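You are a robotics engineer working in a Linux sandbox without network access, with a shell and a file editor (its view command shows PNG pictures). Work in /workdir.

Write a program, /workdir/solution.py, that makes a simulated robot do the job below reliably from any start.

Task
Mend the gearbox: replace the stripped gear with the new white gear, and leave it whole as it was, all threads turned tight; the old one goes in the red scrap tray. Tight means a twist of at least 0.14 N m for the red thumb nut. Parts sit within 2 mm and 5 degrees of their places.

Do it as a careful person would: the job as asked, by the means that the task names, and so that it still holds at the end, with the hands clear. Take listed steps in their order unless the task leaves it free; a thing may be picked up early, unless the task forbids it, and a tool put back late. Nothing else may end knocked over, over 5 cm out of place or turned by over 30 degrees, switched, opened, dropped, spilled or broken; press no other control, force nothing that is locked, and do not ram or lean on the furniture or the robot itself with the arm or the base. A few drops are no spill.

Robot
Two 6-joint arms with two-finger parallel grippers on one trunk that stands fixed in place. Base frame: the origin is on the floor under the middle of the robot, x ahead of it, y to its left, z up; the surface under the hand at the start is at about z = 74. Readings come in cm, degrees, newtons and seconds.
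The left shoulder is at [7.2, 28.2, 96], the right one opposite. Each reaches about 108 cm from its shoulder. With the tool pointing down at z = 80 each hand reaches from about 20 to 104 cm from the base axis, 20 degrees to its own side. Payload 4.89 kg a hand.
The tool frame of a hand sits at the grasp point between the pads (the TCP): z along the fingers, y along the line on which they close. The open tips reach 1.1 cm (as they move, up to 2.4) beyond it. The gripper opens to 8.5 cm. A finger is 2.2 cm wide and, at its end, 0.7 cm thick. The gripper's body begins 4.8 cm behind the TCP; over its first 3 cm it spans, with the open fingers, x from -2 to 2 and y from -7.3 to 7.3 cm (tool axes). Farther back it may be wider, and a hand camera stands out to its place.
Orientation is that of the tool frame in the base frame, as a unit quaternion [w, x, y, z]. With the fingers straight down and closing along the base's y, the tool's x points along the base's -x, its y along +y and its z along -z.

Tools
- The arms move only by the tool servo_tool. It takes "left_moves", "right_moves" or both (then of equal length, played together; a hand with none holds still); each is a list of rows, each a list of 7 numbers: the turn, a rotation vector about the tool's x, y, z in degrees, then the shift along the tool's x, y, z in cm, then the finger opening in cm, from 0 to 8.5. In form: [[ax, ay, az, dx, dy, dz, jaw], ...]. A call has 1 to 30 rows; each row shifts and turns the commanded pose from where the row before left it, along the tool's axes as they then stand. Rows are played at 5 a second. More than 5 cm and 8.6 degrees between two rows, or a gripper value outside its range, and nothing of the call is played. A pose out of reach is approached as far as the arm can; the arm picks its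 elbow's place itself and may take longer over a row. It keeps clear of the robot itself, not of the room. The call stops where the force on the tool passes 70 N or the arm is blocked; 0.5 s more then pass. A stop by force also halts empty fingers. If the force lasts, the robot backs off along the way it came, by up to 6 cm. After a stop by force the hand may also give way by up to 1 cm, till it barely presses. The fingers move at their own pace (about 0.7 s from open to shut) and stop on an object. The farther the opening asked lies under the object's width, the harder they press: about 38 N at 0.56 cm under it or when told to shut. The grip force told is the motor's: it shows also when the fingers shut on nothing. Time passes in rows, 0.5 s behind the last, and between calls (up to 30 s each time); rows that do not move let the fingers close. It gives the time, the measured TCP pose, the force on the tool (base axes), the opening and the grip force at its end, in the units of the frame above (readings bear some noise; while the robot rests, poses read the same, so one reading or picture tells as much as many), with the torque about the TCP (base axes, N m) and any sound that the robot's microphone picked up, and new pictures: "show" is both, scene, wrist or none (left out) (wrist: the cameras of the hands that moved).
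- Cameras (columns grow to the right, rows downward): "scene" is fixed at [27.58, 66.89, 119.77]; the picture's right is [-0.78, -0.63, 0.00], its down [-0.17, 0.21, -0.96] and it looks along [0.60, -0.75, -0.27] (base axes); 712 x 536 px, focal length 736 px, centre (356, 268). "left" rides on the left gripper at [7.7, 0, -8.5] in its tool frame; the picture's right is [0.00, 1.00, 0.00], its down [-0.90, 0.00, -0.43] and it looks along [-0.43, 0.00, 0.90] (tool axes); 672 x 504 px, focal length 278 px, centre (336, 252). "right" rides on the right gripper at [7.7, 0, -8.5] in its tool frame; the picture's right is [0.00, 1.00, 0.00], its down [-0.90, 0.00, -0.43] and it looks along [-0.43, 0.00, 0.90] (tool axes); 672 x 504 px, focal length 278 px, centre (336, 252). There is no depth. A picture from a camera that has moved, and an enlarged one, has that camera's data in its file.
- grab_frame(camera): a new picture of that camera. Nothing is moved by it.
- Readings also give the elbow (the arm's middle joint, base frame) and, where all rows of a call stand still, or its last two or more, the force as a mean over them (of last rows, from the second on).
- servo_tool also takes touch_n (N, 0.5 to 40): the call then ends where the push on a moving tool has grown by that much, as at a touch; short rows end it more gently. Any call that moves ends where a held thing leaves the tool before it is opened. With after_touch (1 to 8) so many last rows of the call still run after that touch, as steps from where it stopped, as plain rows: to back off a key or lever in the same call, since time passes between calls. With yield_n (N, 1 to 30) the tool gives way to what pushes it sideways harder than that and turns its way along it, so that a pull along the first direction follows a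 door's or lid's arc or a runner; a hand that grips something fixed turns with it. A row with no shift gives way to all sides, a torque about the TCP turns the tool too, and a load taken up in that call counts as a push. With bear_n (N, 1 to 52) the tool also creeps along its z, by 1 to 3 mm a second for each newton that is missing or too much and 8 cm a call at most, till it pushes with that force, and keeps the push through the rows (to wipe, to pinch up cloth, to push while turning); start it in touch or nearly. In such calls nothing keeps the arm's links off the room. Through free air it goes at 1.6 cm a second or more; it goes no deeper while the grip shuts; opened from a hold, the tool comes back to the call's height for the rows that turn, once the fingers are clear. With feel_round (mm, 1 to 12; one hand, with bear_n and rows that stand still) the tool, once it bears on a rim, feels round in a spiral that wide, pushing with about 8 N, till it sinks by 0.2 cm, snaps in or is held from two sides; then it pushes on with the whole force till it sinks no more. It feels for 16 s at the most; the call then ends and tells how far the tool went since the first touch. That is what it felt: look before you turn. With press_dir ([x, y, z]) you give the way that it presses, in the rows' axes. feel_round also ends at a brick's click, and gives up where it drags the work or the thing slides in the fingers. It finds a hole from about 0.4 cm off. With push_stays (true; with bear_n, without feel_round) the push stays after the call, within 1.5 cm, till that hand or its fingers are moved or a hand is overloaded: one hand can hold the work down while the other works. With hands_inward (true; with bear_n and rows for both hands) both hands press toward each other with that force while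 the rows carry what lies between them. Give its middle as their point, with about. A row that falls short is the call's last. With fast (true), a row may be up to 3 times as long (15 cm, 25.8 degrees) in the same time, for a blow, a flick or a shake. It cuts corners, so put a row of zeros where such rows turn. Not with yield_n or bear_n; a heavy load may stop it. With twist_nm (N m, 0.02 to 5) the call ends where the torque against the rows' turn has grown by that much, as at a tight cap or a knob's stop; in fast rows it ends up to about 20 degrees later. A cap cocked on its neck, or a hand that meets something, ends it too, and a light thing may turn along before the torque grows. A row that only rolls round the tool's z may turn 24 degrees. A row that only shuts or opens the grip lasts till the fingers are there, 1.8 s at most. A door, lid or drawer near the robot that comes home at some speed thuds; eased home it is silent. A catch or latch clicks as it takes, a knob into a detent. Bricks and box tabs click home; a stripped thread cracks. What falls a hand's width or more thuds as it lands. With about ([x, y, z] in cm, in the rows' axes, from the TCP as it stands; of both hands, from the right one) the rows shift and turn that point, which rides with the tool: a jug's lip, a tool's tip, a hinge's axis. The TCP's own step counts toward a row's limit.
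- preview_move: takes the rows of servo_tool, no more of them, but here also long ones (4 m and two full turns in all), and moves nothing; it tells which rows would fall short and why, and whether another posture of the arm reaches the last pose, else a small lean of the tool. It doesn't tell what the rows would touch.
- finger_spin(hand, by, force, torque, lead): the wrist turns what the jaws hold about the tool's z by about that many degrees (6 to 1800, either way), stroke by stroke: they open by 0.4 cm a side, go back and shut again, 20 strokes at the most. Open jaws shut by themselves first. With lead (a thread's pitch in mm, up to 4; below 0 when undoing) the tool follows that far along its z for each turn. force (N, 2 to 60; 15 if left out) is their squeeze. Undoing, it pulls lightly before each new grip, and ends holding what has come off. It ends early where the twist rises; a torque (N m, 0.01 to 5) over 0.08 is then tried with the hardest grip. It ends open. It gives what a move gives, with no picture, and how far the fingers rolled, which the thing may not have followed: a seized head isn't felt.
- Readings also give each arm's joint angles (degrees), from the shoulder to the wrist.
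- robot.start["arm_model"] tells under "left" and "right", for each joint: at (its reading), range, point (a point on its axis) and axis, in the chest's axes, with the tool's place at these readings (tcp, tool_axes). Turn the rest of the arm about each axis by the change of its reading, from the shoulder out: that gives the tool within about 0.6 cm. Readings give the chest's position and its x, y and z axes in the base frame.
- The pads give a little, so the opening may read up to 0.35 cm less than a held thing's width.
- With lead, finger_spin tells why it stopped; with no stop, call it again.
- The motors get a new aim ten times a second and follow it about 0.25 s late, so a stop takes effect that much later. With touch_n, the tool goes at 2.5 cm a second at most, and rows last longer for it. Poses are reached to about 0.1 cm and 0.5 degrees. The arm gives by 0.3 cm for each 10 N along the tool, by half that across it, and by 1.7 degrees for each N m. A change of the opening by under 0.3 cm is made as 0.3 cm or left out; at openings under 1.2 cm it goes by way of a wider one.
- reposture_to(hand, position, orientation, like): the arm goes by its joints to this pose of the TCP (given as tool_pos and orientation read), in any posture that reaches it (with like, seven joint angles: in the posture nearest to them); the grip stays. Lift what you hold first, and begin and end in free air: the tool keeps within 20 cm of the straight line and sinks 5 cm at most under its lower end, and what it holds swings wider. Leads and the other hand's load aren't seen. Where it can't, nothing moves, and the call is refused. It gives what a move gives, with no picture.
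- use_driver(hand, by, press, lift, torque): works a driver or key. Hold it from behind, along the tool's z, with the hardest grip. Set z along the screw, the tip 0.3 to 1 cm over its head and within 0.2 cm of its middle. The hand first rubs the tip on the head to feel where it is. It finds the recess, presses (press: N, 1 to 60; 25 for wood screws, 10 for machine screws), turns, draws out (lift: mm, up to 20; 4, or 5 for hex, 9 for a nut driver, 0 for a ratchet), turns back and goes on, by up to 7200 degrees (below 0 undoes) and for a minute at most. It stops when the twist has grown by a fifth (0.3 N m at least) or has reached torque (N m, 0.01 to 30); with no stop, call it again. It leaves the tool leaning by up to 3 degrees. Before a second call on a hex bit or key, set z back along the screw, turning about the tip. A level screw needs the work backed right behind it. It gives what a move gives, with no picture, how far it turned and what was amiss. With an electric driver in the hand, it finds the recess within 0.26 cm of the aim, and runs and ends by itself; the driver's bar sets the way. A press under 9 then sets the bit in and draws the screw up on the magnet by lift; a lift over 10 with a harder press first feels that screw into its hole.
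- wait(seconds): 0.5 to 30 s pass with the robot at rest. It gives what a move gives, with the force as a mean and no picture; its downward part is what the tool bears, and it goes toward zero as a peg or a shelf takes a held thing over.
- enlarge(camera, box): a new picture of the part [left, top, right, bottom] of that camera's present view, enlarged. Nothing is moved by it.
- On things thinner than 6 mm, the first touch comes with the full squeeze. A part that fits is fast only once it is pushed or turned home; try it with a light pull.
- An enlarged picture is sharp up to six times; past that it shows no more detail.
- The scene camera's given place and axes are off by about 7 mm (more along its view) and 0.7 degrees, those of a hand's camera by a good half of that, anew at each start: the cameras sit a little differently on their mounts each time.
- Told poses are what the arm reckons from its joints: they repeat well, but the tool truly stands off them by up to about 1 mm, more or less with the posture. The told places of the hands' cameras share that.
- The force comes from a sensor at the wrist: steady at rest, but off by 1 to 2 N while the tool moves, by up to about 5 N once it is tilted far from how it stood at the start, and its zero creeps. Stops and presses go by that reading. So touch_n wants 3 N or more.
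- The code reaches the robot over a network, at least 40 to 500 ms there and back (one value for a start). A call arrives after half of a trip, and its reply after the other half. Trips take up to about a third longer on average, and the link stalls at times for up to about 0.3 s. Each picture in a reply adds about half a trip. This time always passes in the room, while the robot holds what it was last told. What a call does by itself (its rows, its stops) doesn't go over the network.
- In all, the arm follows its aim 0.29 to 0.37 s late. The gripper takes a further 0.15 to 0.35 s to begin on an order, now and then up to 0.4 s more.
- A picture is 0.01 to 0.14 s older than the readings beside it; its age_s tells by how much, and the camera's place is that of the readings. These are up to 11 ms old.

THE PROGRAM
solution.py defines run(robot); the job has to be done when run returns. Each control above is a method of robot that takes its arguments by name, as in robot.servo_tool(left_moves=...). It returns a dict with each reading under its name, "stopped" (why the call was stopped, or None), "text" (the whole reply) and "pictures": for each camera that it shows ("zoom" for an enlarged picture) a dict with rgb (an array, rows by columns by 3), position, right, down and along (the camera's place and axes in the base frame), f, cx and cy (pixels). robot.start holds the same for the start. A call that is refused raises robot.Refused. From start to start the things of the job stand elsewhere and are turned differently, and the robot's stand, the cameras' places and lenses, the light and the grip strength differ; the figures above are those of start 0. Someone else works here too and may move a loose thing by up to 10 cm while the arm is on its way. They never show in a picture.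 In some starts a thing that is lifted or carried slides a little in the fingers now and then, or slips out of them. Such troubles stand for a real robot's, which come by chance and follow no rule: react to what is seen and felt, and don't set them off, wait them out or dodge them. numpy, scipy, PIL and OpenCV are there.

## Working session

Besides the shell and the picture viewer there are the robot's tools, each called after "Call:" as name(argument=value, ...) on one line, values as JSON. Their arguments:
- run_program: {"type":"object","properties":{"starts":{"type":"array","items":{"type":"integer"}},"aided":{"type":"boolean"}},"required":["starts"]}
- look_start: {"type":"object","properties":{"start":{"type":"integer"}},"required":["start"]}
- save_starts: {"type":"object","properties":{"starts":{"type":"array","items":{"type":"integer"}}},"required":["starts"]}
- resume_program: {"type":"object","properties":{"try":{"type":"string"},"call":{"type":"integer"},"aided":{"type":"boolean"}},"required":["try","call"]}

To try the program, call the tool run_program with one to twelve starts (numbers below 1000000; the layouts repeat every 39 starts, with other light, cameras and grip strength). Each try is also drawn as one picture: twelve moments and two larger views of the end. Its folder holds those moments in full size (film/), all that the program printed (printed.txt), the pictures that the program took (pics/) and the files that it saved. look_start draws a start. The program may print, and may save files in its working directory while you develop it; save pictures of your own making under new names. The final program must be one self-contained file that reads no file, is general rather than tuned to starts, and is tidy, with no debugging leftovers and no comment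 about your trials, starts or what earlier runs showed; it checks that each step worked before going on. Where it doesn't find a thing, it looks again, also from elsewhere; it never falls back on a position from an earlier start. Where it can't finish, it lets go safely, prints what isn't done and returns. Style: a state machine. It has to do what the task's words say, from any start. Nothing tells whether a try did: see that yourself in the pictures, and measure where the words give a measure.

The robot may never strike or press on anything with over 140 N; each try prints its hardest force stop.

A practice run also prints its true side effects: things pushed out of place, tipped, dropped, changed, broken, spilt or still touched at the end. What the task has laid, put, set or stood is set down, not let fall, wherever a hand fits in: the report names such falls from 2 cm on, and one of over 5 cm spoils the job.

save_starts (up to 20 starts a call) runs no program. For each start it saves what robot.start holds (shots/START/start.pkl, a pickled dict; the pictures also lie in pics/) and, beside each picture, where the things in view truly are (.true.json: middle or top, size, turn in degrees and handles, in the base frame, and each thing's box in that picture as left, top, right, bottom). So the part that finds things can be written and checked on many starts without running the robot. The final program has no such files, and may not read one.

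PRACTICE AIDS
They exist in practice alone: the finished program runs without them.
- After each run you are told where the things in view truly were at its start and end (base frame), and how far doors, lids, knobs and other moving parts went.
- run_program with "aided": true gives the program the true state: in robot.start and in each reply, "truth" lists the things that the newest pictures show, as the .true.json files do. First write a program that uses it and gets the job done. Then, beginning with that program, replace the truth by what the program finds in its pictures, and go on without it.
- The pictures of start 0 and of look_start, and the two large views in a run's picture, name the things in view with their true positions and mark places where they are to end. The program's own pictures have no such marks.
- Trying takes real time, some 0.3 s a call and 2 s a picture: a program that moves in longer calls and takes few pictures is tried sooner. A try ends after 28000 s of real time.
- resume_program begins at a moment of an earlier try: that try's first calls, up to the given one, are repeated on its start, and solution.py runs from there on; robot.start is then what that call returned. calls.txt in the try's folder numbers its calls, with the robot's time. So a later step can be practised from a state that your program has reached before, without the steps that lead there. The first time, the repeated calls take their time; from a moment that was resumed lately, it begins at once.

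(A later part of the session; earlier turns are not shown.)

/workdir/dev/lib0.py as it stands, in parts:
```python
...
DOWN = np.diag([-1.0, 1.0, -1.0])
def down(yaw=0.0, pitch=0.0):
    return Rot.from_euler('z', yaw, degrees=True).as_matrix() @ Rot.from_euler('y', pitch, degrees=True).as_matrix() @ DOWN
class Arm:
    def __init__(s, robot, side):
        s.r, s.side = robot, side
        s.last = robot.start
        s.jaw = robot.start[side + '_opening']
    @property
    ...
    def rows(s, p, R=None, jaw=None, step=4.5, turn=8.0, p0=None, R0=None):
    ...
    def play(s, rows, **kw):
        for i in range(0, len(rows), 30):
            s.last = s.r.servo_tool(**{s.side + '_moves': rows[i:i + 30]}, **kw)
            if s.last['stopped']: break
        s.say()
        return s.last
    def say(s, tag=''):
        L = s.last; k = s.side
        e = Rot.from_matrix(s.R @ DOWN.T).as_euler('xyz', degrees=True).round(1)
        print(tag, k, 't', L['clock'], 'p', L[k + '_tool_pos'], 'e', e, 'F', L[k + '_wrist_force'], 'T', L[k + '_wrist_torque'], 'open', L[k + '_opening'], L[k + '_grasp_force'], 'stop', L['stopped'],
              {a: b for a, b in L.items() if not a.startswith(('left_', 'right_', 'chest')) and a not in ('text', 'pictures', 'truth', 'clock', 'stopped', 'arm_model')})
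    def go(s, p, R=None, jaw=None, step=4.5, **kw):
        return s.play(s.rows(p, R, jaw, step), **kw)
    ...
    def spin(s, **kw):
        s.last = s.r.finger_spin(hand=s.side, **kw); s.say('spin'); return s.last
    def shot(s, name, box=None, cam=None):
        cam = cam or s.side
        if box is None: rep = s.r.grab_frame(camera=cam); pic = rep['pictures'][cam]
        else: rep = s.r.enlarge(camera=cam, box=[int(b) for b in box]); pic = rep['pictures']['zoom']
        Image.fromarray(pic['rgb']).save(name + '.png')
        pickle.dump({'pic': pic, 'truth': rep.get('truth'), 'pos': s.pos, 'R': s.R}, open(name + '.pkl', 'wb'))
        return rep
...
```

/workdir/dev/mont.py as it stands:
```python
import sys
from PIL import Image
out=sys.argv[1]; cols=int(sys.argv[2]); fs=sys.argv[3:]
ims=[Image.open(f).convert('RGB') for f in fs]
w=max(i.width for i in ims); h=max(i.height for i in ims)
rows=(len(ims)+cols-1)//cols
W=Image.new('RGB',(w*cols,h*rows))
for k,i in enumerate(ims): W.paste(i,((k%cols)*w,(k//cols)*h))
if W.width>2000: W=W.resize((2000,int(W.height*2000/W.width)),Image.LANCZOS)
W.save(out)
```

View /workdir/pics/a.png

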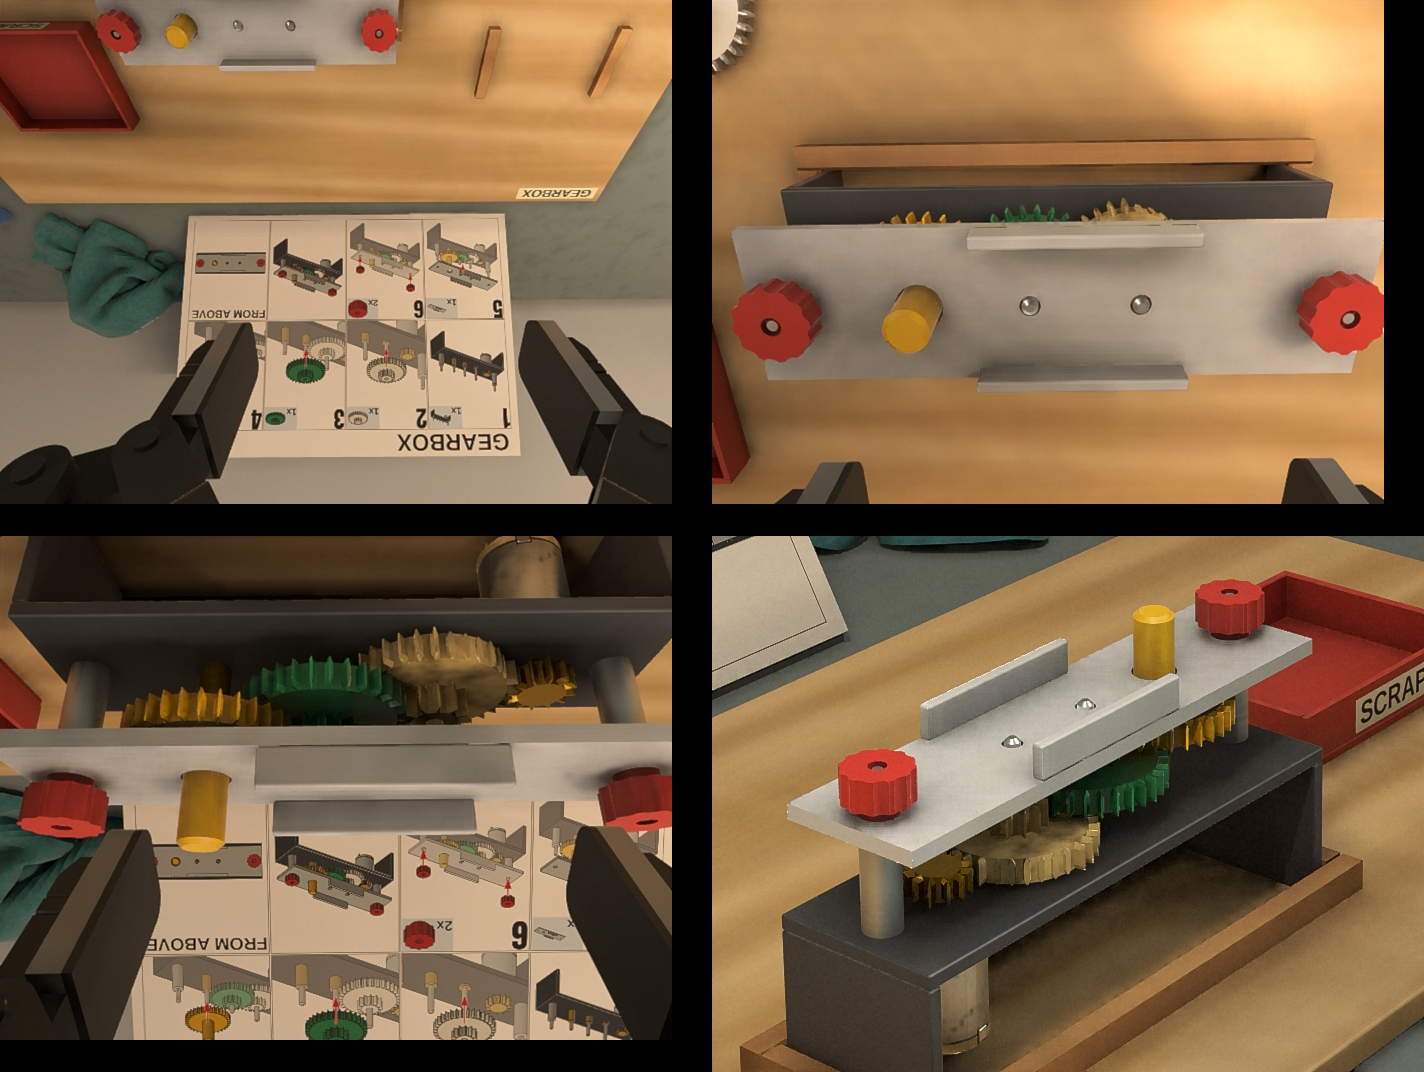

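View /workdir/pics/b.png

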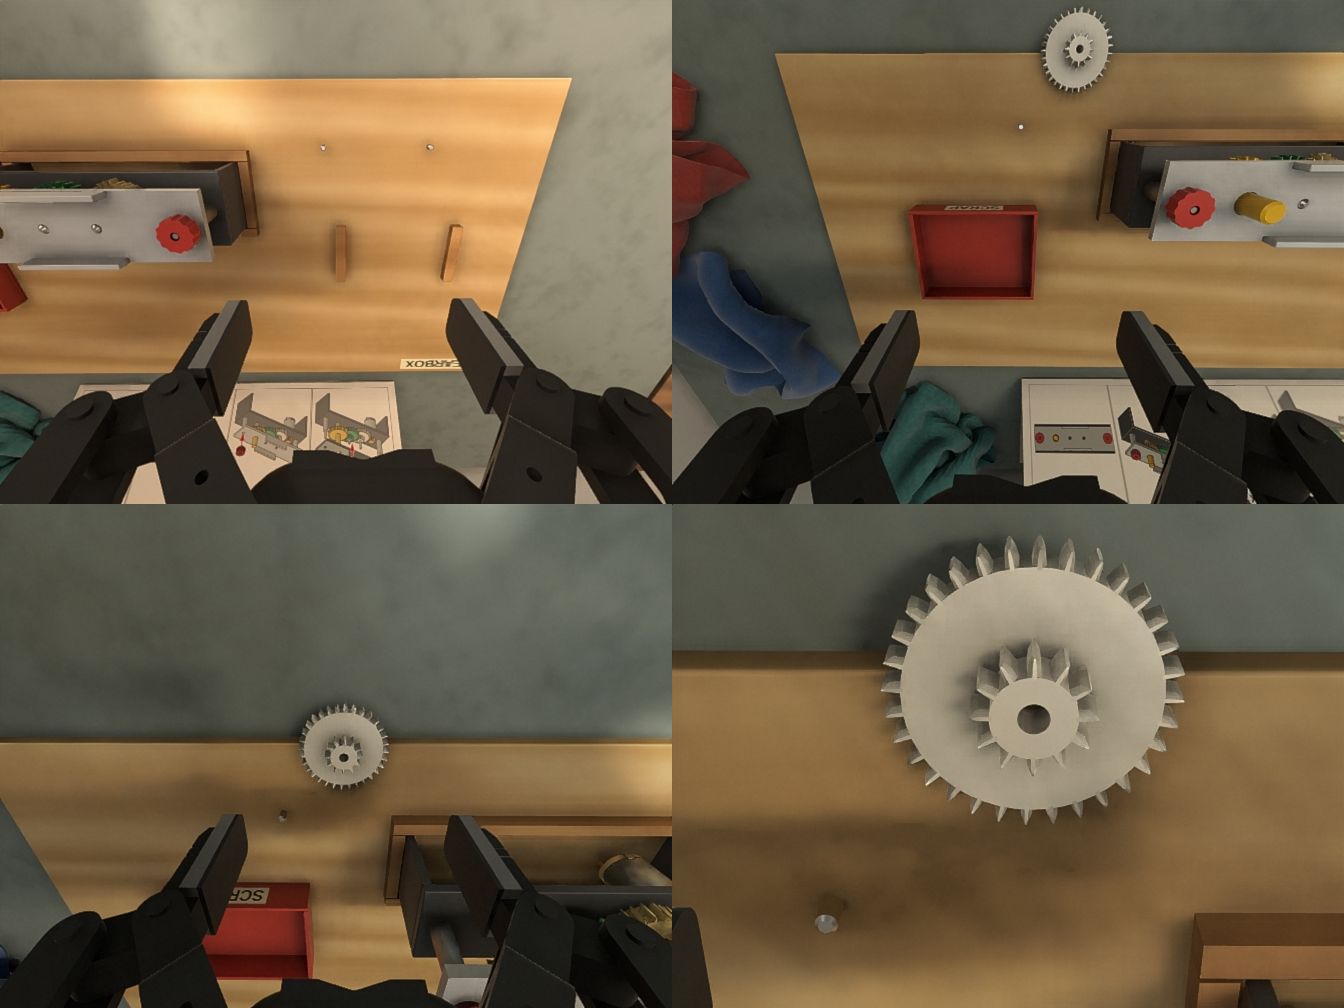

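```bash
cd /workdir; cat dev/lib0.py > solution.py; cat >> solution.py <<'E'
def tr(rep, name):
    print('   truth', [(t['centre'], t['yaw'], t['tilt']) for t in rep.get('truth', []) if t['name'] == name and 'centre' in t])
def run(robot):
    L, R = Arm(robot, 'left'), Arm(robot, 'right')
    L.go([80.5, 12, 92], down(0), jaw=3.2)
    L.go([80.5, 12, 86.6], down(0), step=1.5)
    L.go([80.5, 12, 86.6], down(0), step=1.5)
    tr(L.shot('n0', [276, 250, 396, 340]), 'red thumb nut')
    for k in range(8):
        r = L.spin(by=-360, force=30, torque=0.5, lead=-1.0)
        if k == 0: print(r['text'])
        tr(L.shot('n%d' % (k + 1), [276, 250, 396, 340]), 'red thumb nut')
        if r['left_grasp_force'] > 3: break
E
```

```text
(no output)
```

Call:
run_program(starts=[0], aided=true)

```text
start 0: the program ran to its end; ended at 258 s after 18 calls; force stops 0; side effects: gb nut0 is still touched; picture: runs/004_start0/film.png
truly, at the start (base frame, cm): gearbox cover middle [80.5, 3.9, 84.2], turned -90.0 degrees; white gear middle [71.6, -9.6, 76.0], turned -30.0 degrees; green gear middle [80.5, 3.0, 82.2], turned -90.0 degrees; yellow output gear middle [80.5, -0.3, 84.1], turned -90.0 degrees; red thumb nut middle [80.5, 12.0, 84.6], turned -90.0 degrees; red thumb nut middle [80.5, -4.2, 84.6], turned -90.0 degrees; stripped gear middle [80.5, 6.4, 81.3], turned -90.0 degrees; red scrap tray top [87.5, -17.5, 75.6], turned -90.0 degrees; gearbox bed middle [80.5, 3.9, 80.2], turned -90.0 degrees
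truly, at the end (base frame, cm): gearbox cover middle [80.5, 3.9, 84.2], turned -90.0 degrees; white gear middle [71.6, -9.6, 76.0], turned -30.0 degrees; green gear middle [80.5, 3.0, 82.2], turned -90.0 degrees; yellow output gear middle [80.5, -0.3, 84.1], turned -90.0 degrees; red thumb nut middle [80.4, 12.0, 85.6], turned 53.0 degrees; red thumb nut middle [80.5, -4.2, 84.6], turned -90.0 degrees; stripped gear middle [80.5, 6.4, 81.3], turned -90.0 degrees; red scrap tray top [87.5, -17.5, 75.6], turned -90.0 degrees; gearbox bed middle [80.5, 3.9, 80.2], turned -90.0 degrees; gearbox board middle [87.5, 4.0, 75.1], turned -90.0 degrees; red scrap tray middle [87.5, -17.5, 76.3], turned -90.0 degrees; leaflet middle [115.9, 8.3, 87.3], turned -90.0 degrees
9, 86.68] e [ 0.5 -0.3  0.2] F [0.1, 0.0, -0.3] T [-0.01, 0.02, 0.0] open 3.16 0.0 stop None {'fingers rolled': -360.0, 'strokes': 4}
clock: 47.0
left_tool_pos: [80.48, 11.99, 86.68]
left_orientation: [0.003, -0.002, 1.0, 0.004]
left_wrist_force: [0.1, 0.0, -0.3]
left_mean force: [0.18, 0.05, -0.26]
left_wrist_torque: [-0.01, 0.02, 0.0]
left_opening: 3.16
left_grasp_force: 0.0
left_joint angles: [12.5, 49.1, 0.0, 60.2, 109.5, 90.5, 12.7]
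left_elbow: [37.2, 34.42, 123.79]
right_tool_pos: [57.35, -23.67, 112.38]
right_orientation: [0.0, 0.0, 1.0, 0.0]
right_wrist_force: [0.2, 0.1, -0.1]
right_mean force: [0.02, 0.28, 0.12]
right_wrist_torque: [-0.03, 0.02, 0.0]
right_opening: 8.5
right_grasp_force: 0.0
right_joint angles: [5.4, 5.0, 0.0, 87.6, 92.5, 90.0, 5.4]
right_elbow: [9.61, -40.98, 138.3]
chest position: [0.01, -0.01, 95.99]
chest axes: [[1.0, 0.0, 0.0], [0.0, 1.0, 0.0], [0.0, 0.0, 1.0]]
fingers rolled: -360.0
strokes: 4
   truth [([80.5, 12.0, 84.7], -90.0, 0), ([80.5, -4.2, 84.6], -90.0, 0)]
spin left t 86.7 p [80.47, 11.95, 86.79] e [ 1.3 -0.3  0.3] F [0.0, 0.1, 0.0] T [-0.02, 0.0, 0.01] open 3.16 0.0 stop None {'fingers rolled': -360.0, 'strokes': 4}
   truth [([80.5, 12.0, 84.8], -90.0, 0), ([80.5, -4.2, 84.6], -90.0, 0)]
spin left t 127.3 p [80.42, 11.95, 86.93] e [ 1.3 -0.1  0.3] F [0.1, 0.1, -0.2] T [-0.02, 0.03, 0.0] open 3.16 0.0 stop None {'fingers rolled': -360.0, 'strokes': 4}
   truth [([80.5, 12.0, 84.8], -90.0, 0), ([80.5, -4.2, 84.6], -90.0, 0)]
spin left t 167.8 p [80.35, 11.92, 87.11] e [ 1.8 -0.1  0.3] F [0.0, -0.2, -0.2] T [0.01, -0.01, -0.02] open 3.16 0.0 stop None {'fingers rolled': -360.0, 'strokes': 4}
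   truth [([80.5, 12.0, 84.9], -89.0, 0), ([80.5, -4.2, 84.6], -90.0, 0)]
spin left t 207.5 p [80.44, 11.89, 87.19] e [ 2.4 -0.1  0.3] F [0.3, -0.5, -0.8] T [0.06, 0.06, 0.01] open 3.16 0.1 stop None {'fingers rolled': -360.0, 'strokes': 4}
   truth [([80.5, 12.0, 85.0], -89.0, 0), ([80.5, -4.2, 84.6], -90.0, 0)]
spin left t 248.4 p [80.37, 11.89, 87.35] e [ 2.1 -0.1  0.1] F [0.5, 0.1, -0.2] T [-0.04, 0.1, 0.01] open 3.16 0.1 stop None {'fingers rolled': -360.0, 'strokes': 4}
   truth [([80.5, 12.0, 85.1], -87.0, 0), ([80.5, -4.2, 84.6], -90.0, 0)]
spin left t 257.9 p [80.52, 11.85, 87.88] e [ -1.5  -1.3 140. ] F [0.4, -0.4, -0.5] T [0.04, 0.05, -0.03] open 2.07 37.6 stop it has come off its thread and is still held {'fingers rolled': -140.0, 'strokes': 2}
   truth [([80.4, 12.0, 85.6], 53.0, 4), ([80.5, -4.2, 84.6], -90.0, 0)]
```

```bash
cd /workdir; cd runs/004_start0; head -5 printed.txt | cut -c1-220; cat calls.txt | cut -c1-200; python3 ../../dev/mont.py ../../pics/a.png 3 n0.png n6.png n7.png
```

```text
 left t 3.1 p [80.46, 11.97, 92.02] e [0.  0.1 0. ] F [0.1, 0.1, 0.5] T [-0.01, 0.04, -0.02] open 3.2 0.1 stop None {"left joints allow a turn about the tool's z of": [180.0, -160.0]}
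 left t 5.7 p [80.56, 12.03, 86.69] e [0.  0.1 0. ] F [0.0, -0.1, 0.6] T [0.0, 0.02, -0.01] open 3.2 0.0 stop None {"left joints allow a turn about the tool's z of": [180.0, -160.0]}
 left t 6.7 p [80.5, 11.96, 86.59] e [0.  0.1 0. ] F [0.4, -0.2, 0.1] T [0.03, 0.06, 0.0] open 3.2 0.1 stop None {"left joints allow a turn about the tool's z of": [180.0, -160.0]}
   truth [([80.5, 12.0, 84.6], -90.0, 0), ([80.5, -4.2, 84.6], -90.0, 0)]
spin left t 47.0 p [80.48, 11.99, 86.68] e [ 0.5 -0.3  0.2] F [0.1, 0.0, -0.3] T [-0.01, 0.02, 0.0] open 3.16 0.0 stop None {'fingers rolled': -360.0, 'strokes': 4}
1 3.1 s servo_tool
2 5.7 s servo_tool
3 6.7 s servo_tool
4 6.7 s enlarge
5 47.0 s finger_spin
6 47.0 s enlarge
7 86.7 s finger_spin
8 86.8 s enlarge
9 127.3 s finger_spin
10 127.4 s enlarge
11 167.8 s finger_spin
12 167.9 s enlarge
13 207.5 s finger_spin
14 207.6 s enlarge
15 248.4 s finger_spin
16 248.5 s enlarge
17 257.9 s finger_spin
18 257.9 s enlarge
```

View /workdir/pics/a.png

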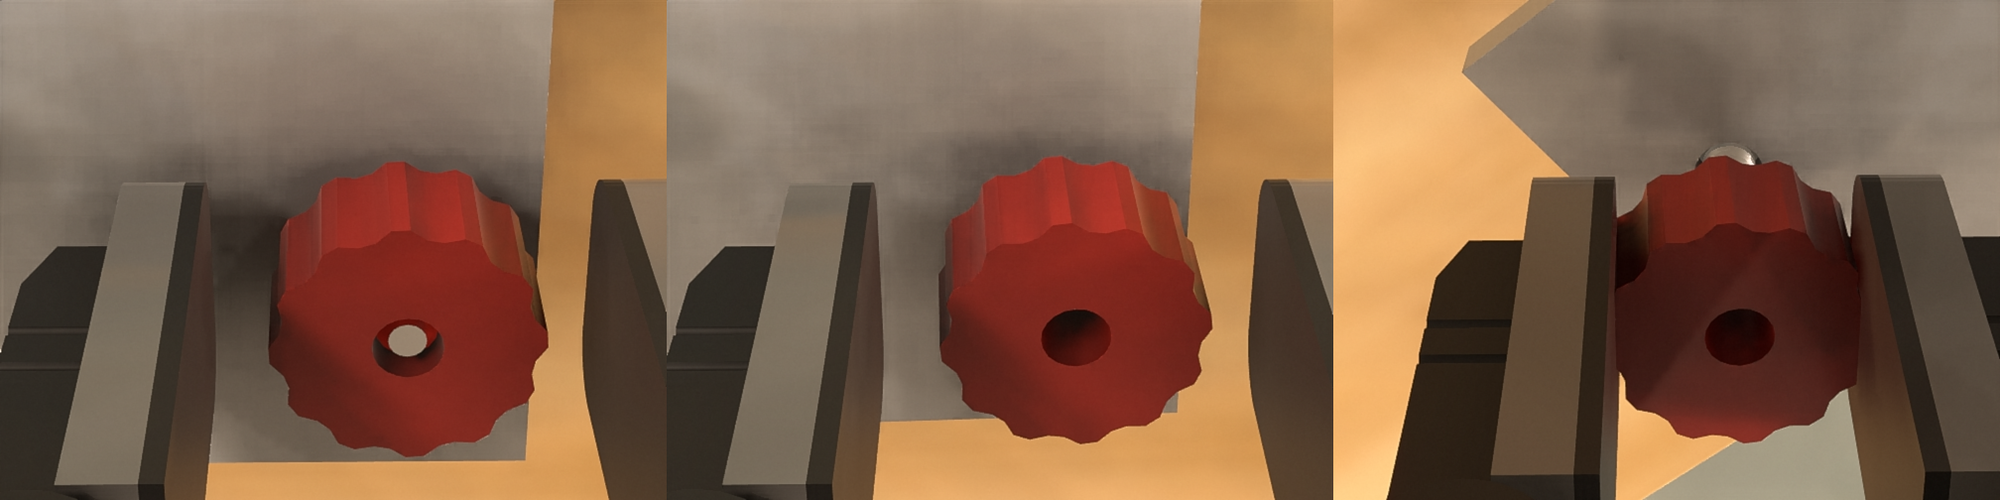

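```bash
cd /workdir; cat >> dev/lib0.py <<'E'
def tr(rep, *names):
    print('   truth', [(t['name'][:6], t['centre'], t['yaw'], t['tilt']) for t in rep.get('truth', []) if any(n in t['name'] for n in names) and 'centre' in t])
CAMP = np.array([7.75, 0, -8.52]); CAMR = np.array([[0, 1, 0], [-0.903, 0, -0.4297], [-0.4297, 0, 0.903]])
def zoom(A, name, P, rad):
    d = CAMR @ (A.R.T @ (np.array(P, float) - A.pos) - CAMP)
    u, v = 336 + 278.3 * d[0] / d[2], 252 + 278.3 * d[1] / d[2]
    h = min(252, max(42, 278.3 * rad / d[2])); h = 3 * round(h / 3); w = h * 4 // 3
    u = int(np.clip(u, w, 672 - w)); v = int(np.clip(v, h, 504 - h))
    return A.shot(name, [u - w, v - h, u + w, v + h])
def exact(A, p, R, jaw=None, step=4.5):
    A.play(A.rows(p, R, jaw, step) + [[0, 0, 0, 0, 0, 0, A.jaw]] * 2)
    if np.linalg.norm(A.pos - p) > 0.03:
        A.play(A.rows(p, R) + [[0, 0, 0, 0, 0, 0, A.jaw]])
def roll(deg, jaw, per=24.0):
    n = int(np.ceil(abs(deg) / per - 1e-6))
    return [[0, 0, deg / n, 0, 0, 0, jaw]] * n
E
cat dev/lib0.py > solution.py; cat >> solution.py <<'E'
import time
def calib(A, tag):
    for k, (p, e) in enumerate([([82,4,92],[0,0,0]), ([80,4,92],[0,0,60]), ([80,4,92],[0,0,120]), ([80,4,92],[0,0,-60]), ([80,4,92],[0,0,-120]),
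                                ([80,4,92],[0,-20,0]), ([80,4,92],[20,0,0]), ([80,4,92],[-20,0,0]), ([76,4,99],[0,0,0]), ([86,4,91],[0,0,0])]):
        exact(A, p, Rot.from_euler('xyz', e, degrees=True).as_matrix() @ DOWN)
        zoom(A, f'c{tag}{k}_a', [80.5, 12, 85], 2.0)
        zoom(A, f'c{tag}{k}_b', [80.5, -4.2, 85], 2.0)
        zoom(A, f'c{tag}{k}_w', [80.5, 3.9, 84], 10.0)
def run(robot):
    L, R = Arm(robot, 'left'), Arm(robot, 'right')
    t0 = time.time()
    calib(L, 'L')
    print('REAL', time.time() - t0)
    exact(L, [80.5, 12, 90], down(-150), jaw=3.2)
    z = 86.6
    exact(L, [80.5, 12, z], down(-150), step=1.5)
    for k in range(10):
        L.jaw = 1.2
        L.play([[0,0,0,0,0,0,1.2]] * 3)
        L.play(roll(-300, 1.2) + [[0,0,0,0,0,0,1.2]] * 2)
        if k >= 5:
            L.play([[0,0,0,0,0,-0.2,1.2]] + [[0,0,0,0,0,0,1.2]] * 3)
            tr(zoom(L, f'u{k}', [80.5, 12, 85.2], 2), 'nut')
            if abs(L.last['left_mean force'][2]) < 2.0: break
            L.play([[0,0,0,0,0,0.2,1.2]])
        L.jaw = 3.0
        L.play([[0,0,0,0,0,0,3.0]] + roll(300, 3.0))
        z += 0.066
        L.go([80.5, 12, z], down(-150))
    print('REAL', time.time() - t0)
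E
```

```text
(no output)
```

Call:
run_program(starts=[0], aided=true)

```text
start 0: the program ran to its end; ended at 129 s after 84 calls; force stops 0; side effects: gb nut0 is still touched; picture: runs/005_start0/film.png
truly, at the start (base frame, cm): gearbox cover middle [80.5, 3.9, 84.2], turned -90.0 degrees; white gear middle [71.6, -9.6, 76.0], turned -30.0 degrees; green gear middle [80.5, 3.0, 82.2], turned -90.0 degrees; yellow output gear middle [80.5, -0.3, 84.1], turned -90.0 degrees; red thumb nut middle [80.5, 12.0, 84.6], turned -90.0 degrees; red thumb nut middle [80.5, -4.2, 84.6], turned -90.0 degrees; stripped gear middle [80.5, 6.4, 81.3], turned -90.0 degrees; red scrap tray top [87.5, -17.5, 75.6], turned -90.0 degrees; gearbox bed middle [80.5, 3.9, 80.2], turned -90.0 degrees
truly, at the end (base frame, cm): gearbox cover middle [80.5, 3.9, 84.2], turned -90.0 degrees; white gear middle [71.6, -9.6, 76.0], turned -30.0 degrees; green gear middle [80.5, 3.1, 82.2], turned -90.0 degrees; yellow output gear middle [80.5, -0.3, 84.1], turned -90.0 degrees; red thumb nut middle [80.5, 12.0, 85.1], turned -144.0 degrees; red thumb nut middle [80.5, -4.2, 84.6], turned -90.0 degrees; stripped gear middle [80.5, 6.4, 81.4], turned -90.0 degrees; red scrap tray top [87.5, -17.5, 75.6], turned -90.0 degrees; gearbox bed middle [80.5, 3.9, 80.2], turned -90.0 degrees; gearbox board middle [87.5, 4.0, 75.1], turned -90.0 degrees; red scrap tray middle [87.5, -17.5, 76.3], turned -90.0 degrees; leaflet middle [115.9, 8.3, 87.3], turned -90.0 degrees
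1 -0.000e+00  1.503e+02] F [-0.7, 0.7, 3.2] T [-0.26, 0.11, 0.0] open 2.07 37.8 stop None {"left joints allow a turn about the tool's z of": [330.0, -10.0]}
 left t 106.8 p [80.49, 11.97, 86.85] e [   0.    0. -150.] F [0.3, -0.2, 0.1] T [0.02, 0.04, -0.01] open 3.04 0.0 stop None {"left joints allow a turn about the tool's z of": [30.0, -310.0]}
 left t 107.8 p [80.5, 11.98, 86.92] e [   0.    0. -150.] F [0.0, -0.2, 0.0] T [0.01, 0.0, -0.01] open 3.04 0.2 stop None {"left joints allow a turn about the tool's z of": [30.0, -310.0]}
 left t 109.7 p [80.5, 11.99, 86.93] e [   0.    0. -150.] F [-0.1, 0.4, 0.1] T [0.0, 0.03, 0.0] open 2.03 29.8 stop None {"left joints allow a turn about the tool's z of": [30.0, -310.0]}
 left t 113.5 p [80.48, 12.01, 86.99] e [  0.   0. 150.] F [-0.4, -0.2, 2.0] T [0.04, 0.01, -0.02] open 2.03 29.7 stop None {"left joints allow a turn about the tool's z of": [330.0, -10.0]}
 left t 115.0 p [80.48, 12.01, 86.99] e [  0.    0.  149.8] F [0.0, -0.3, -3.4] T [0.05, 0.0, 0.02] open 2.03 30.1 stop None {"left joints allow a turn about the tool's z of": [330.0, -10.0]}
   truth [('red th', [80.5, 12.0, 85.0], -84.0, 0), ('red th', [80.5, -4.2, 84.6], -90.0, 0)]
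 left t 116.3 p [80.49, 12.01, 86.99] e [  0.    0.  149.8] F [-0.8, -0.4, 1.3] T [0.09, 0.0, 0.01] open 2.03 30.5 stop None {"left joints allow a turn about the tool's z of": [330.0, -10.0]}
 left t 120.3 p [80.49, 12.0, 86.92] e [ 2.000e-01 -1.000e-01 -1.499e+02] F [-0.4, -0.2, -0.4] T [0.03, -0.04, 0.0] open 3.04 0.0 stop None {"left joints allow a turn about the tool's z of": [30.0, -310.0]}
 left t 121.2 p [80.49, 11.99, 87.03] e [  -0.3    0.3 -150.3] F [0.3, -0.1, -0.3] T [0.02, 0.04, -0.01] open 3.04 0.2 stop None {"left joints allow a turn about the tool's z of": [30.0, -310.0]}
 left t 123.2 p [80.51, 12.0, 87.05] e [  -0.2    0.3 -150.3] F [-0.1, -0.2, 0.0] T [0.05, -0.01, -0.02] open 1.91 38.1 stop None {"left joints allow a turn about the tool's z of": [30.0, -310.0]}
 left t 127.0 p [80.51, 12.01, 87.1] e [ -0.2  -0.2 149.9] F [0.8, -0.5, 2.8] T [0.03, 0.03, -0.02] open 1.91 38.2 stop None {"left joints allow a turn about the tool's z of": [330.0, -10.0]}
 left t 128.6 p [80.51, 12.01, 87.1] e [ -0.2  -0.3 149.6] F [0.3, -0.4, -2.4] T [-0.01, 0.03, 0.02] open 1.91 37.8 stop None {"left joints allow a turn about the tool's z of": [330.0, -10.0]}
   truth [('red th', [80.5, 12.0, 85.1], -144.0, 0), ('red th', [80.5, -4.2, 84.6], -90.0, 0)]
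REAL 253.2453637123108
```

```bash
cd /workdir; sed 's/{.*//' runs/005_start0/printed.txt | cut -c1-160 | sed -n '1,6p;19,45p'
```

```text
 left t 2.8 p [81.99, 3.95, 91.92] e [0. 0. 0.] F [0.2, 0.3, 0.4] T [-0.04, 0.04, 0.0] open 8.5 0.0 stop None 
 left t 4.0 p [82.0, 3.98, 92.05] e [0. 0. 0.] F [-0.3, 0.3, 0.2] T [-0.05, -0.04, -0.01] open 8.5 0.1 stop None 
 left t 7.6 p [80.04, 4.07, 92.01] e [ 0.  0. 60.] F [0.4, 0.1, -0.4] T [-0.02, 0.07, -0.02] open 8.5 0.0 stop None 
 left t 8.8 p [79.95, 3.99, 92.02] e [ 0.  0. 60.] F [0.5, 0.2, 0.0] T [-0.02, 0.08, -0.02] open 8.5 0.1 stop None 
 left t 12.5 p [80.0, 3.95, 91.99] e [  0.    0.  120.2] F [-0.2, 0.2, 0.1] T [-0.04, -0.01, -0.01] open 8.5 0.0 stop None 
 left t 13.7 p [80.07, 4.03, 91.99] e [  0.    0.  120.2] F [-0.2, -0.2, -0.1] T [0.01, -0.01, 0.0] open 8.5 0.1 stop None 
 left t 42.6 p [86.05, 3.93, 90.98] e [ 0.2 -0.1  0.2] F [-0.1, 0.0, -0.1] T [-0.01, -0.03, 0.01] open 8.5 0.1 stop None 
REAL 69.40923690795898
 left t 48.5 p [80.44, 12.03, 90.03] e [   0.2   -0.3 -150.1] F [0.6, 0.1, 0.1] T [0.0, 0.08, 0.0] open 3.2 0.2 stop None 
 left t 49.7 p [80.43, 12.02, 90.02] e [ 1.000e-01  2.000e-01 -1.501e+02] F [0.5, -0.1, -0.1] T [0.0, 0.07, 0.0] open 3.2 0.0 stop None 
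 left t 51.5 p [80.55, 11.99, 86.61] e [ 1.000e-01  2.000e-01 -1.501e+02] F [0.2, 0.1, 0.3] T [-0.03, 0.04, 0.0] open 3.2 0.1 stop None 
 left t 52.7 p [80.56, 12.0, 86.63] e [  -0.5   -0.4 -150.1] F [0.4, 0.2, 0.2] T [-0.02, 0.06, 0.0] open 3.2 0.1 stop None 
 left t 55.3 p [80.56, 12.0, 86.63] e [  -0.5   -0.4 -150.1] F [0.1, -0.2, 0.4] T [0.03, 0.03, -0.03] open 1.99 37.8 stop None 
 left t 59.1 p [80.56, 11.96, 86.73] e [ 1.000e-01 -2.000e-01  1.505e+02] F [2.3, -1.8, 2.8] T [0.01, 0.03, -0.01] open 1.99 37.8 stop None 
 left t 63.2 p [80.58, 11.98, 86.56] e [  -0.3   -0.2 -150. ] F [0.3, 0.2, 0.3] T [-0.04, 0.05, -0.01] open 2.96 0.1 stop None 
 left t 64.2 p [80.41, 12.0, 86.65] e [ 2.000e-01 -1.000e-01 -1.499e+02] F [0.4, -0.1, 0.0] T [0.0, 0.08, -0.01] open 2.96 0.0 stop None 
 left t 65.9 p [80.44, 11.97, 86.68] e [ 2.000e-01 -1.000e-01 -1.499e+02] F [1.4, -1.2, 0.4] T [-0.07, 0.06, -0.01] open 2.07 29.7 stop None 
 left t 69.7 p [80.41, 12.03, 86.77] e [-1.000e-01 -1.000e-01  1.502e+02] F [-0.8, 0.2, 2.2] T [0.08, 0.02, 0.01] open 2.07 29.3 stop None 
 left t 73.7 p [80.45, 11.96, 86.71] e [-3.000e-01 -1.000e-01 -1.499e+02] F [0.1, -0.4, -0.1] T [0.05, 0.02, 0.0] open 2.96 0.0 stop None 
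 left t 74.7 p [80.53, 12.05, 86.72] e [ 3.0e-01 -1.0e-01 -1.5e+02] F [0.0, 0.0, 0.2] T [-0.01, 0.02, 0.01] open 2.96 0.1 stop None 
 left t 77.2 p [80.54, 12.04, 86.73] e [ 1.000e-01 -0.000e+00 -1.499e+02] F [0.3, -0.6, 0.1] T [0.22, 0.05, 0.01] open 1.99 37.5 stop None 
 left t 81.0 p [80.53, 11.98, 86.8] e [1.000e-01 5.000e-01 1.502e+02] F [2.1, -1.9, 1.5] T [-0.1, 0.03, -0.03] open 1.99 37.5 stop None 
 left t 84.9 p [80.52, 12.06, 86.73] e [ 3.000e-01  1.000e-01 -1.501e+02] F [-0.2, -0.4, -0.4] T [0.05, -0.02, 0.0] open 3.0 0.1 stop None 
 left t 85.9 p [80.44, 11.99, 86.83] e [ 3.000e-01  1.000e-01 -1.501e+02] F [0.1, -0.5, 0.4] T [0.06, 0.02, 0.0] open 3.0 0.0 stop None 
 left t 87.9 p [80.46, 11.95, 86.85] e [-3.000e-01 -1.000e-01 -1.501e+02] F [0.8, 0.7, 0.0] T [-0.19, 0.03, -0.02] open 1.99 38.4 stop None 
 left t 91.7 p [80.45, 12.03, 86.9] e [2.000e-01 1.000e-01 1.503e+02] F [0.4, -0.5, 3.0] T [0.0, 0.05, -0.02] open 1.95 37.8 stop None 
 left t 95.7 p [80.49, 11.98, 86.79] e [ 1.000e-01 -3.000e-01 -1.498e+02] F [0.4, 0.0, -0.2] T [0.02, 0.06, 0.0] open 3.04 0.1 stop None 
 left t 96.6 p [80.5, 11.97, 86.88] e [-1.000e-01  1.000e-01 -1.502e+02] F [0.4, -0.2, -0.3] T [0.03, 0.05, -0.01] open 3.04 0.1 stop None 
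 left t 99.1 p [80.5, 11.99, 86.88] e [-1.000e-01  1.000e-01 -1.501e+02] F [0.3, -0.3, -0.1] T [0.04, 0.07, -0.02] open 2.07 37.1 stop None 
 left t 102.9 p [80.49, 12.03, 86.94] e [-1.000e-01 -0.000e+00  1.503e+02] F [-0.7, 0.7, 3.2] T [-0.26, 0.11, 0.0] open 2.07 37.8 stop None 
 left t 106.8 p [80.49, 11.97, 86.85] e [   0.    0. -150.] F [0.3, -0.2, 0.1] T [0.02, 0.04, -0.01] open 3.04 0.0 stop None 
 left t 107.8 p [80.5, 11.98, 86.92] e [   0.    0. -150.] F [0.0, -0.2, 0.0] T [0.01, 0.0, -0.01] open 3.04 0.2 stop None 
 left t 109.7 p [80.5, 11.99, 86.93] e [   0.    0. -150.] F [-0.1, 0.4, 0.1] T [0.0, 0.03, 0.0] open 2.03 29.8 stop None 
```

```bash
cd /workdir; python3 - <<'E'
s=open('dev/lib0.py').read()
a=s.index("        print(tag, k, 't'"); b=s.index("    def go(")
s=s[:a]+"""        extra = {a: b for a, b in L.items() if not a.startswith(('left', 'right', 'chest')) and a not in ('text', 'pictures', 'truth', 'clock', 'stopped', 'arm_model')}
        print(tag, k[0], L['clock'], L[k + '_tool_pos'], e.tolist(), 'F', L.get(k + '_mean force', L[k + '_wrist_force']), 'T', L[k + '_wrist_torque'], 'o', L[k + '_opening'], L[k + '_grasp_force'], L['stopped'] or '', extra or '')
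"""+s[b:]
open('dev/lib0.py','w').write(s)
E
cat dev/lib0.py > solution.py; cat >> solution.py <<'E'
import time
def calib(A, tag, c):
    for k, (p, e) in enumerate([([1,0,92],[0,0,0]), ([-2,0,92],[0,0,70]), ([-2,0,92],[0,0,140]), ([-2,0,92],[0,0,-70]), ([-2,0,92],[0,0,-140]),
                                ([-1,0,92],[0,-20,0]), ([-2,0,92],[20,0,0]), ([-2,0,92],[-20,0,0]), ([-8,0,99],[0,0,0])]):
        A.play(A.rows(np.array(p) + c, Rot.from_euler('xyz', e, degrees=True).as_matrix() @ DOWN) + [[0,0,0,0,0,0,8.5]] * 2)
        zoom(A, f'c{tag}{k}_a', c + [0, 8.1, 85], 2.0)
        zoom(A, f'c{tag}{k}_b', c + [0, -8.1, 85], 2.0)
        zoom(A, f'c{tag}{k}_w', c + [0, 0, 84], 10.0)
def run(robot):
    L, R = Arm(robot, 'left'), Arm(robot, 'right')
    t0 = time.time(); print('T0', t0)
    g = [t for t in robot.start['truth'] if t['name'] == 'gearbox cover'][0]['centre']
    c = np.array([g[0], g[1], 0])
    calib(R, 'R', c)
    for d in [0.05, 0.05, 0.05, -0.05, -0.05, 0.01, 0.01, 0.3, 0.3, -0.3, 2, -2, 2, -2]:
        p = R.pos; Q = R.R
        R.last = robot.servo_tool(right_moves=[[0,0,0,0,d,0,8.5], [0,0,0,0,0,0,8.5], [0,0,0,0,0,0,8.5]])
        print(d, (R.pos - p - [0, d, 0]).round(2), Rot.from_matrix(R.R @ Q.T).as_rotvec(degrees=True).round(2))
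    print('REAL', time.time() - t0)
E
```

```text
(no output)
```

Call:
run_program(starts=[2,4,9,11], aided=true)

```text
start 2: the program crashed; ended at 0 s after 1 calls; force stops 0; side effects: none; picture: runs/006_start2/film.png
truly, at the start (base frame, cm): gearbox cover middle [70.5, 3.9, 84.2], turned -90.0 degrees; white gear middle [66.0, -20.4, 76.0], turned -90.0 degrees; green gear middle [70.5, 3.0, 82.2], turned -90.0 degrees; yellow output gear middle [70.5, -0.3, 84.1], turned -90.0 degrees; red thumb nut middle [70.5, 12.0, 84.6], turned -90.0 degrees; red thumb nut middle [70.5, -4.2, 84.6], turned -90.0 degrees; stripped gear middle [70.5, 6.4, 81.3], turned -90.0 degrees; red scrap tray top [77.5, -17.5, 75.6], turned -90.0 degrees; red scrap tray middle [77.5, -17.5, 76.3], turned -90.0 degrees; gearbox bed middle [70.5, 3.9, 80.2], turned -90.0 degrees; red shop rag middle [69.7, -46.4, 75.9], its own corners [[67.0, -46.1, 74.1], [62.8, -42.6, 77.1], [63.8, -48.9, 77.4], [79.9, -54.3, 74.1]], 26% lying open
truly, at the end (base frame, cm): gearbox cover middle [70.5, 3.9, 84.2], turned -90.0 degrees; white gear middle [66.0, -20.4, 76.0], turned -90.0 degrees; green gear middle [70.5, 3.0, 82.2], turned -90.0 degrees; yellow output gear middle [70.5, -0.3, 84.1], turned -90.0 degrees; red thumb nut middle [70.5, 12.0, 84.6], turned -90.0 degrees; red thumb nut middle [70.5, -4.2, 84.6], turned -90.0 degrees; stripped gear middle [70.5, 6.4, 81.3], turned -90.0 degrees; red scrap tray top [77.5, -17.5, 75.6], turned -90.0 degrees; red scrap tray middle [77.5, -17.5, 76.3], turned -90.0 degrees; gearbox bed middle [70.5, 3.9, 80.2], turned -90.0 degrees; red shop rag middle [69.7, -46.4, 75.9], its own corners [[67.0, -46.1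, 74.1], [62.8, -42.6, 77.1], [63.8, -48.9, 77.4], [79.9, -54.3, 74.1]], 26% lying open
T0 1798071382.199698
Traceback (most recent call last):
  File "solution.py", line 88, in run
    calib(R, 'R', c)
    ~~~~~^^^^^^^^^^^
  File "solution.py", line 79, in calib
    A.play(A.rows(np.array(p) + c, Rot.from_euler('xyz', e, degrees=True).as_matrix() @ DOWN) + [[0,0,0,0,0,0,8.5]] * 2)
    ~~~~~~^^^^^^^^^^^^^^^^^^^^^^^^^^^^^^^^^^^^^^^^^^^^^^^^^^^^^^^^^^^^^^^^^^^^^^^^^^^^^^^^^^^^^^^^^^^^^^^^^^^^^^^^^^^^^^
  File "solution.py", line 32, in play
    s.last = s.r.servo_tool(**{s.side + '_moves': rows[i:i + 30]}, **kw)
             ~~~~~~~~~~~~~~^^^^^^^^^^^^^^^^^^^^^^^^^^^^^^^^^^^^^^^^^^^^^
Refused: 8.52 is not a number from 0 to 8.5

start 4: the program crashed; ended at 0 s after 1 calls; force stops 0; side effects: none; picture: runs/006_start4/film.png
truly, at the start (base frame, cm): gearbox cover middle [75.5, -1.1, 84.2], turned -90.0 degrees; white gear middle [69.5, -21.3, 76.0], turned -135.0 degrees; green gear middle [75.5, -2.0, 82.2], turned -90.0 degrees; yellow output gear middle [75.5, -5.3, 84.1], turned -90.0 degrees; red thumb nut middle [75.5, 7.0, 84.6], turned -90.0 degrees; red thumb nut middle [75.5, -9.2, 84.6], turned -90.0 degrees; stripped gear middle [75.5, 1.4, 81.3], turned -90.0 degrees; red scrap tray top [82.5, -22.5, 75.6], turned -90.0 degrees; red scrap tray middle [82.5, -22.5, 76.3], turned -90.0 degrees; red shop rag middle [74.8, -51.4, 75.9], its own corners [[72.1, -51.0, 74.1], [67.9, -47.6, 77.1], [68.8, -53.9, 77.4], [84.9, -59.3, 74.1]], 26% lying open; gearbox bed middle [75.5, -1.1, 80.2], turned -90.0 degrees; blue shop rag middle [94.4, -49.9, 75.6], its own corners [[102.2, -55.0, 75.3], [98.7, -45.2, 74.1], [85.6, -47.8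, 74.2], [93.2, -61.1, 74.4]], 34% lying open; gearbox board middle [82.5, -1.0, 75.1], turned -90.0 degrees
truly, at the end (base frame, cm): gearbox cover middle [75.5, -1.1, 84.2], turned -90.0 degrees; white gear middle [69.5, -21.3, 76.0], turned -135.0 degrees; green gear middle [75.5, -2.0, 82.2], turned -90.0 degrees; yellow output gear middle [75.5, -5.3, 84.1], turned -90.0 degrees; red thumb nut middle [75.5, 7.0, 84.6], turned -90.0 degrees; red thumb nut middle [75.5, -9.2, 84.6], turned -90.0 degrees; stripped gear middle [75.5, 1.4, 81.3], turned -90.0 degrees; red scrap tray top [82.5, -22.5, 75.6], turned -90.0 degrees; red scrap tray middle [82.5, -22.5, 76.3], turned -90.0 degrees; red shop rag middle [74.8, -51.4, 75.9], its own corners [[72.1, -51.0, 74.1], [67.9, -47.6, 77.1], [68.8, -53.9, 77.4], [84.9, -59.3, 74.1]], 26% lying open; gearbox bed middle [75.5, -1.1, 80.2], turned -90.0 degrees; blue shop rag middle [94.4, -49.9, 75.6], its own corners [[102.2, -55.0, 75.3], [98.7, -45.2, 74.1], [85.6, -47.8, 74.2], [93.2, -61.1, 74.4]], 34% lying open; gearbox board middle [82.5, -1.0, 75.1], turned -90.0 degrees
T0 1798071377.6289377
Traceback (most recent call last):
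  File "solution.py", line 88, in run
    calib(R, 'R', c)
    ~~~~~^^^^^^^^^^^
  File "solution.py", line 79, in calib
    A.play(A.rows(np.array(p) + c, Rot.from_euler('xyz', e, degrees=True).as_matrix() @ DOWN) + [[0,0,0,0,0,0,8.5]] * 2)
    ~~~~~~^^^^^^^^^^^^^^^^^^^^^^^^^^^^^^^^^^^^^^^^^^^^^^^^^^^^^^^^^^^^^^^^^^^^^^^^^^^^^^^^^^^^^^^^^^^^^^^^^^^^^^^^^^^^^^
  File "solution.py", line 32, in play
    s.last = s.r.servo_tool(**{s.side + '_moves': rows[i:i + 30]}, **kw)
             ~~~~~~~~~~~~~~^^^^^^^^^^^^^^^^^^^^^^^^^^^^^^^^^^^^^^^^^^^^^
Refused: 8.51 is not a number from 0 to 8.5

start 9: the program crashed; ended at 0 s after 1 calls; force stops 0; side effects: none; picture: runs/006_start9/film.png
truly, at the start (base frame, cm): gearbox cover middle [75.5, 3.9, 84.2], turned -90.0 degrees; white gear middle [64.8, -18.0, 75.6], turned -164.0 degrees; green gear middle [75.5, 3.0, 82.2], turned -90.0 degrees; yellow output gear middle [75.5, -0.3, 84.1], turned -90.0 degrees; red thumb nut middle [75.5, 12.0, 84.6], turned -90.0 degrees; red thumb nut middle [75.5, -4.2, 84.6], turned -90.0 degrees; stripped gear middle [75.5, 6.4, 81.3], turned -90.0 degrees; red scrap tray top [82.5, -17.5, 75.6], turned -90.0 degrees; gearbox bed middle [75.5, 3.9, 80.2], turned -90.0 degrees; red scrap tray middle [82.5, -17.5, 76.3], turned -90.0 degrees
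truly, at the end (base frame, cm): gearbox cover middle [75.5, 3.9, 84.2], turned -90.0 degrees; white gear middle [64.8, -18.0, 75.6], turned -164.0 degrees; green gear middle [75.5, 3.0, 82.2], turned -90.0 degrees; yellow output gear middle [75.5, -0.3, 84.1], turned -90.0 degrees; red thumb nut middle [75.5, 12.0, 84.6], turned -90.0 degrees; red thumb nut middle [75.5, -4.2, 84.6], turned -90.0 degrees; stripped gear middle [75.5, 6.4, 81.3], turned -90.0 degrees; red scrap tray top [82.5, -17.5, 75.6], turned -90.0 degrees; gearbox bed middle [75.5, 3.9, 80.2], turned -90.0 degrees; red scrap tray middle [82.5, -17.5, 76.3], turned -90.0 degrees
T0 1798071380.2403028
Traceback (most recent call last):
  File "solution.py", line 88, in run
    calib(R, 'R', c)
    ~~~~~^^^^^^^^^^^
  File "solution.py", line 79, in calib
    A.play(A.rows(np.array(p) + c, Rot.from_euler('xyz', e, degrees=True).as_matrix() @ DOWN) + [[0,0,0,0,0,0,8.5]] * 2)
    ~~~~~~^^^^^^^^^^^^^^^^^^^^^^^^^^^^^^^^^^^^^^^^^^^^^^^^^^^^^^^^^^^^^^^^^^^^^^^^^^^^^^^^^^^^^^^^^^^^^^^^^^^^^^^^^^^^^^
  File "solution.py", line 32, in play
    s.last = s.r.servo_tool(**{s.side + '_moves': rows[i:i + 30]}, **kw)
             ~~~~~~~~~~~~~~^^^^^^^^^^^^^^^^^^^^^^^^^^^^^^^^^^^^^^^^^^^^^
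Refused: 8.52 is not a number from 0 to 8.5

start 11: the program crashed; ended at 0 s after 1 calls; force stops 0; side effects: none; picture: runs/006_start11/film.png
truly, at the start (base frame, cm): gearbox cover middle [75.5, -6.1, 84.2], turned -90.0 degrees; white gear middle [66.1, -24.7, 75.9], turned -19.0 degrees; green gear middle [75.5, -7.0, 82.2], turned -90.0 degrees; yellow output gear middle [75.5, -10.3, 84.1], turned -90.0 degrees; red thumb nut middle [75.5, 2.0, 84.6], turned -90.0 degrees; red thumb nut middle [75.5, -14.2, 84.6], turned -90.0 degrees; stripped gear middle [75.5, -3.6, 81.3], turned -90.0 degrees; red scrap tray top [82.5, -27.5, 75.6], turned -90.0 degrees; gearbox bed middle [75.5, -6.1, 80.2], turned -90.0 degrees; red scrap tray middle [82.5, -27.5, 76.3], turned -90.0 degrees; gearbox board middle [82.5, -6.0, 75.1], turned -90.0 degrees
truly, at the end (base frame, cm): gearbox cover middle [75.5, -6.1, 84.2], turned -90.0 degrees; white gear middle [66.1, -24.7, 75.9], turned -19.0 degrees; green gear middle [75.5, -7.0, 82.2], turned -90.0 degrees; yellow output gear middle [75.5, -10.3, 84.1], turned -90.0 degrees; red thumb nut middle [75.5, 2.0, 84.6], turned -90.0 degrees; red thumb nut middle [75.5, -14.2, 84.6], turned -90.0 degrees; stripped gear middle [75.5, -3.6, 81.3], turned -90.0 degrees; red scrap tray top [82.5, -27.5, 75.6], turned -90.0 degrees; gearbox bed middle [75.5, -6.1, 80.2], turned -90.0 degrees; red scrap tray middle [82.5, -27.5, 76.3], turned -90.0 degrees; gearbox board middle [82.5, -6.0, 75.1], turned -90.0 degrees
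T0 1798071377.3787339
Traceback (most recent call last):
  File "solution.py", line 88, in run
    calib(R, 'R', c)
    ~~~~~^^^^^^^^^^^
  File "solution.py", line 79, in calib
    A.play(A.rows(np.array(p) + c, Rot.from_euler('xyz', e, degrees=True).as_matrix() @ DOWN) + [[0,0,0,0,0,0,8.5]] * 2)
    ~~~~~~^^^^^^^^^^^^^^^^^^^^^^^^^^^^^^^^^^^^^^^^^^^^^^^^^^^^^^^^^^^^^^^^^^^^^^^^^^^^^^^^^^^^^^^^^^^^^^^^^^^^^^^^^^^^^^
  File "solution.py", line 32, in play
    s.last = s.r.servo_tool(**{s.side + '_moves': rows[i:i + 30]}, **kw)
             ~~~~~~~~~~~~~~^^^^^^^^^^^^^^^^^^^^^^^^^^^^^^^^^^^^^^^^^^^^^
Refused: 8.53 is not a number from 0 to 8.5
```

```bash
cd /workdir; ls runs; grep -H -e T0 -e REAL runs/00[6-9]*/printed.txt
```

```text
003_start0
004_start0
005_start0
006_start11
006_start2
006_start4
006_start9
runs/006_start11/printed.txt:T0 1798071377.3787339
runs/006_start2/printed.txt:T0 1798071382.199698
runs/006_start4/printed.txt:T0 1798071377.6289377
runs/006_start9/printed.txt:T0 1798071380.2403028
```

```bash
cd /workdir; sed -i "s/s.jaw = robot.start\[side + '_opening'\]/s.jaw = min(8.5, robot.start[side + '_opening'])/" dev/lib0.py solution.py
```

```text
(no output)
```

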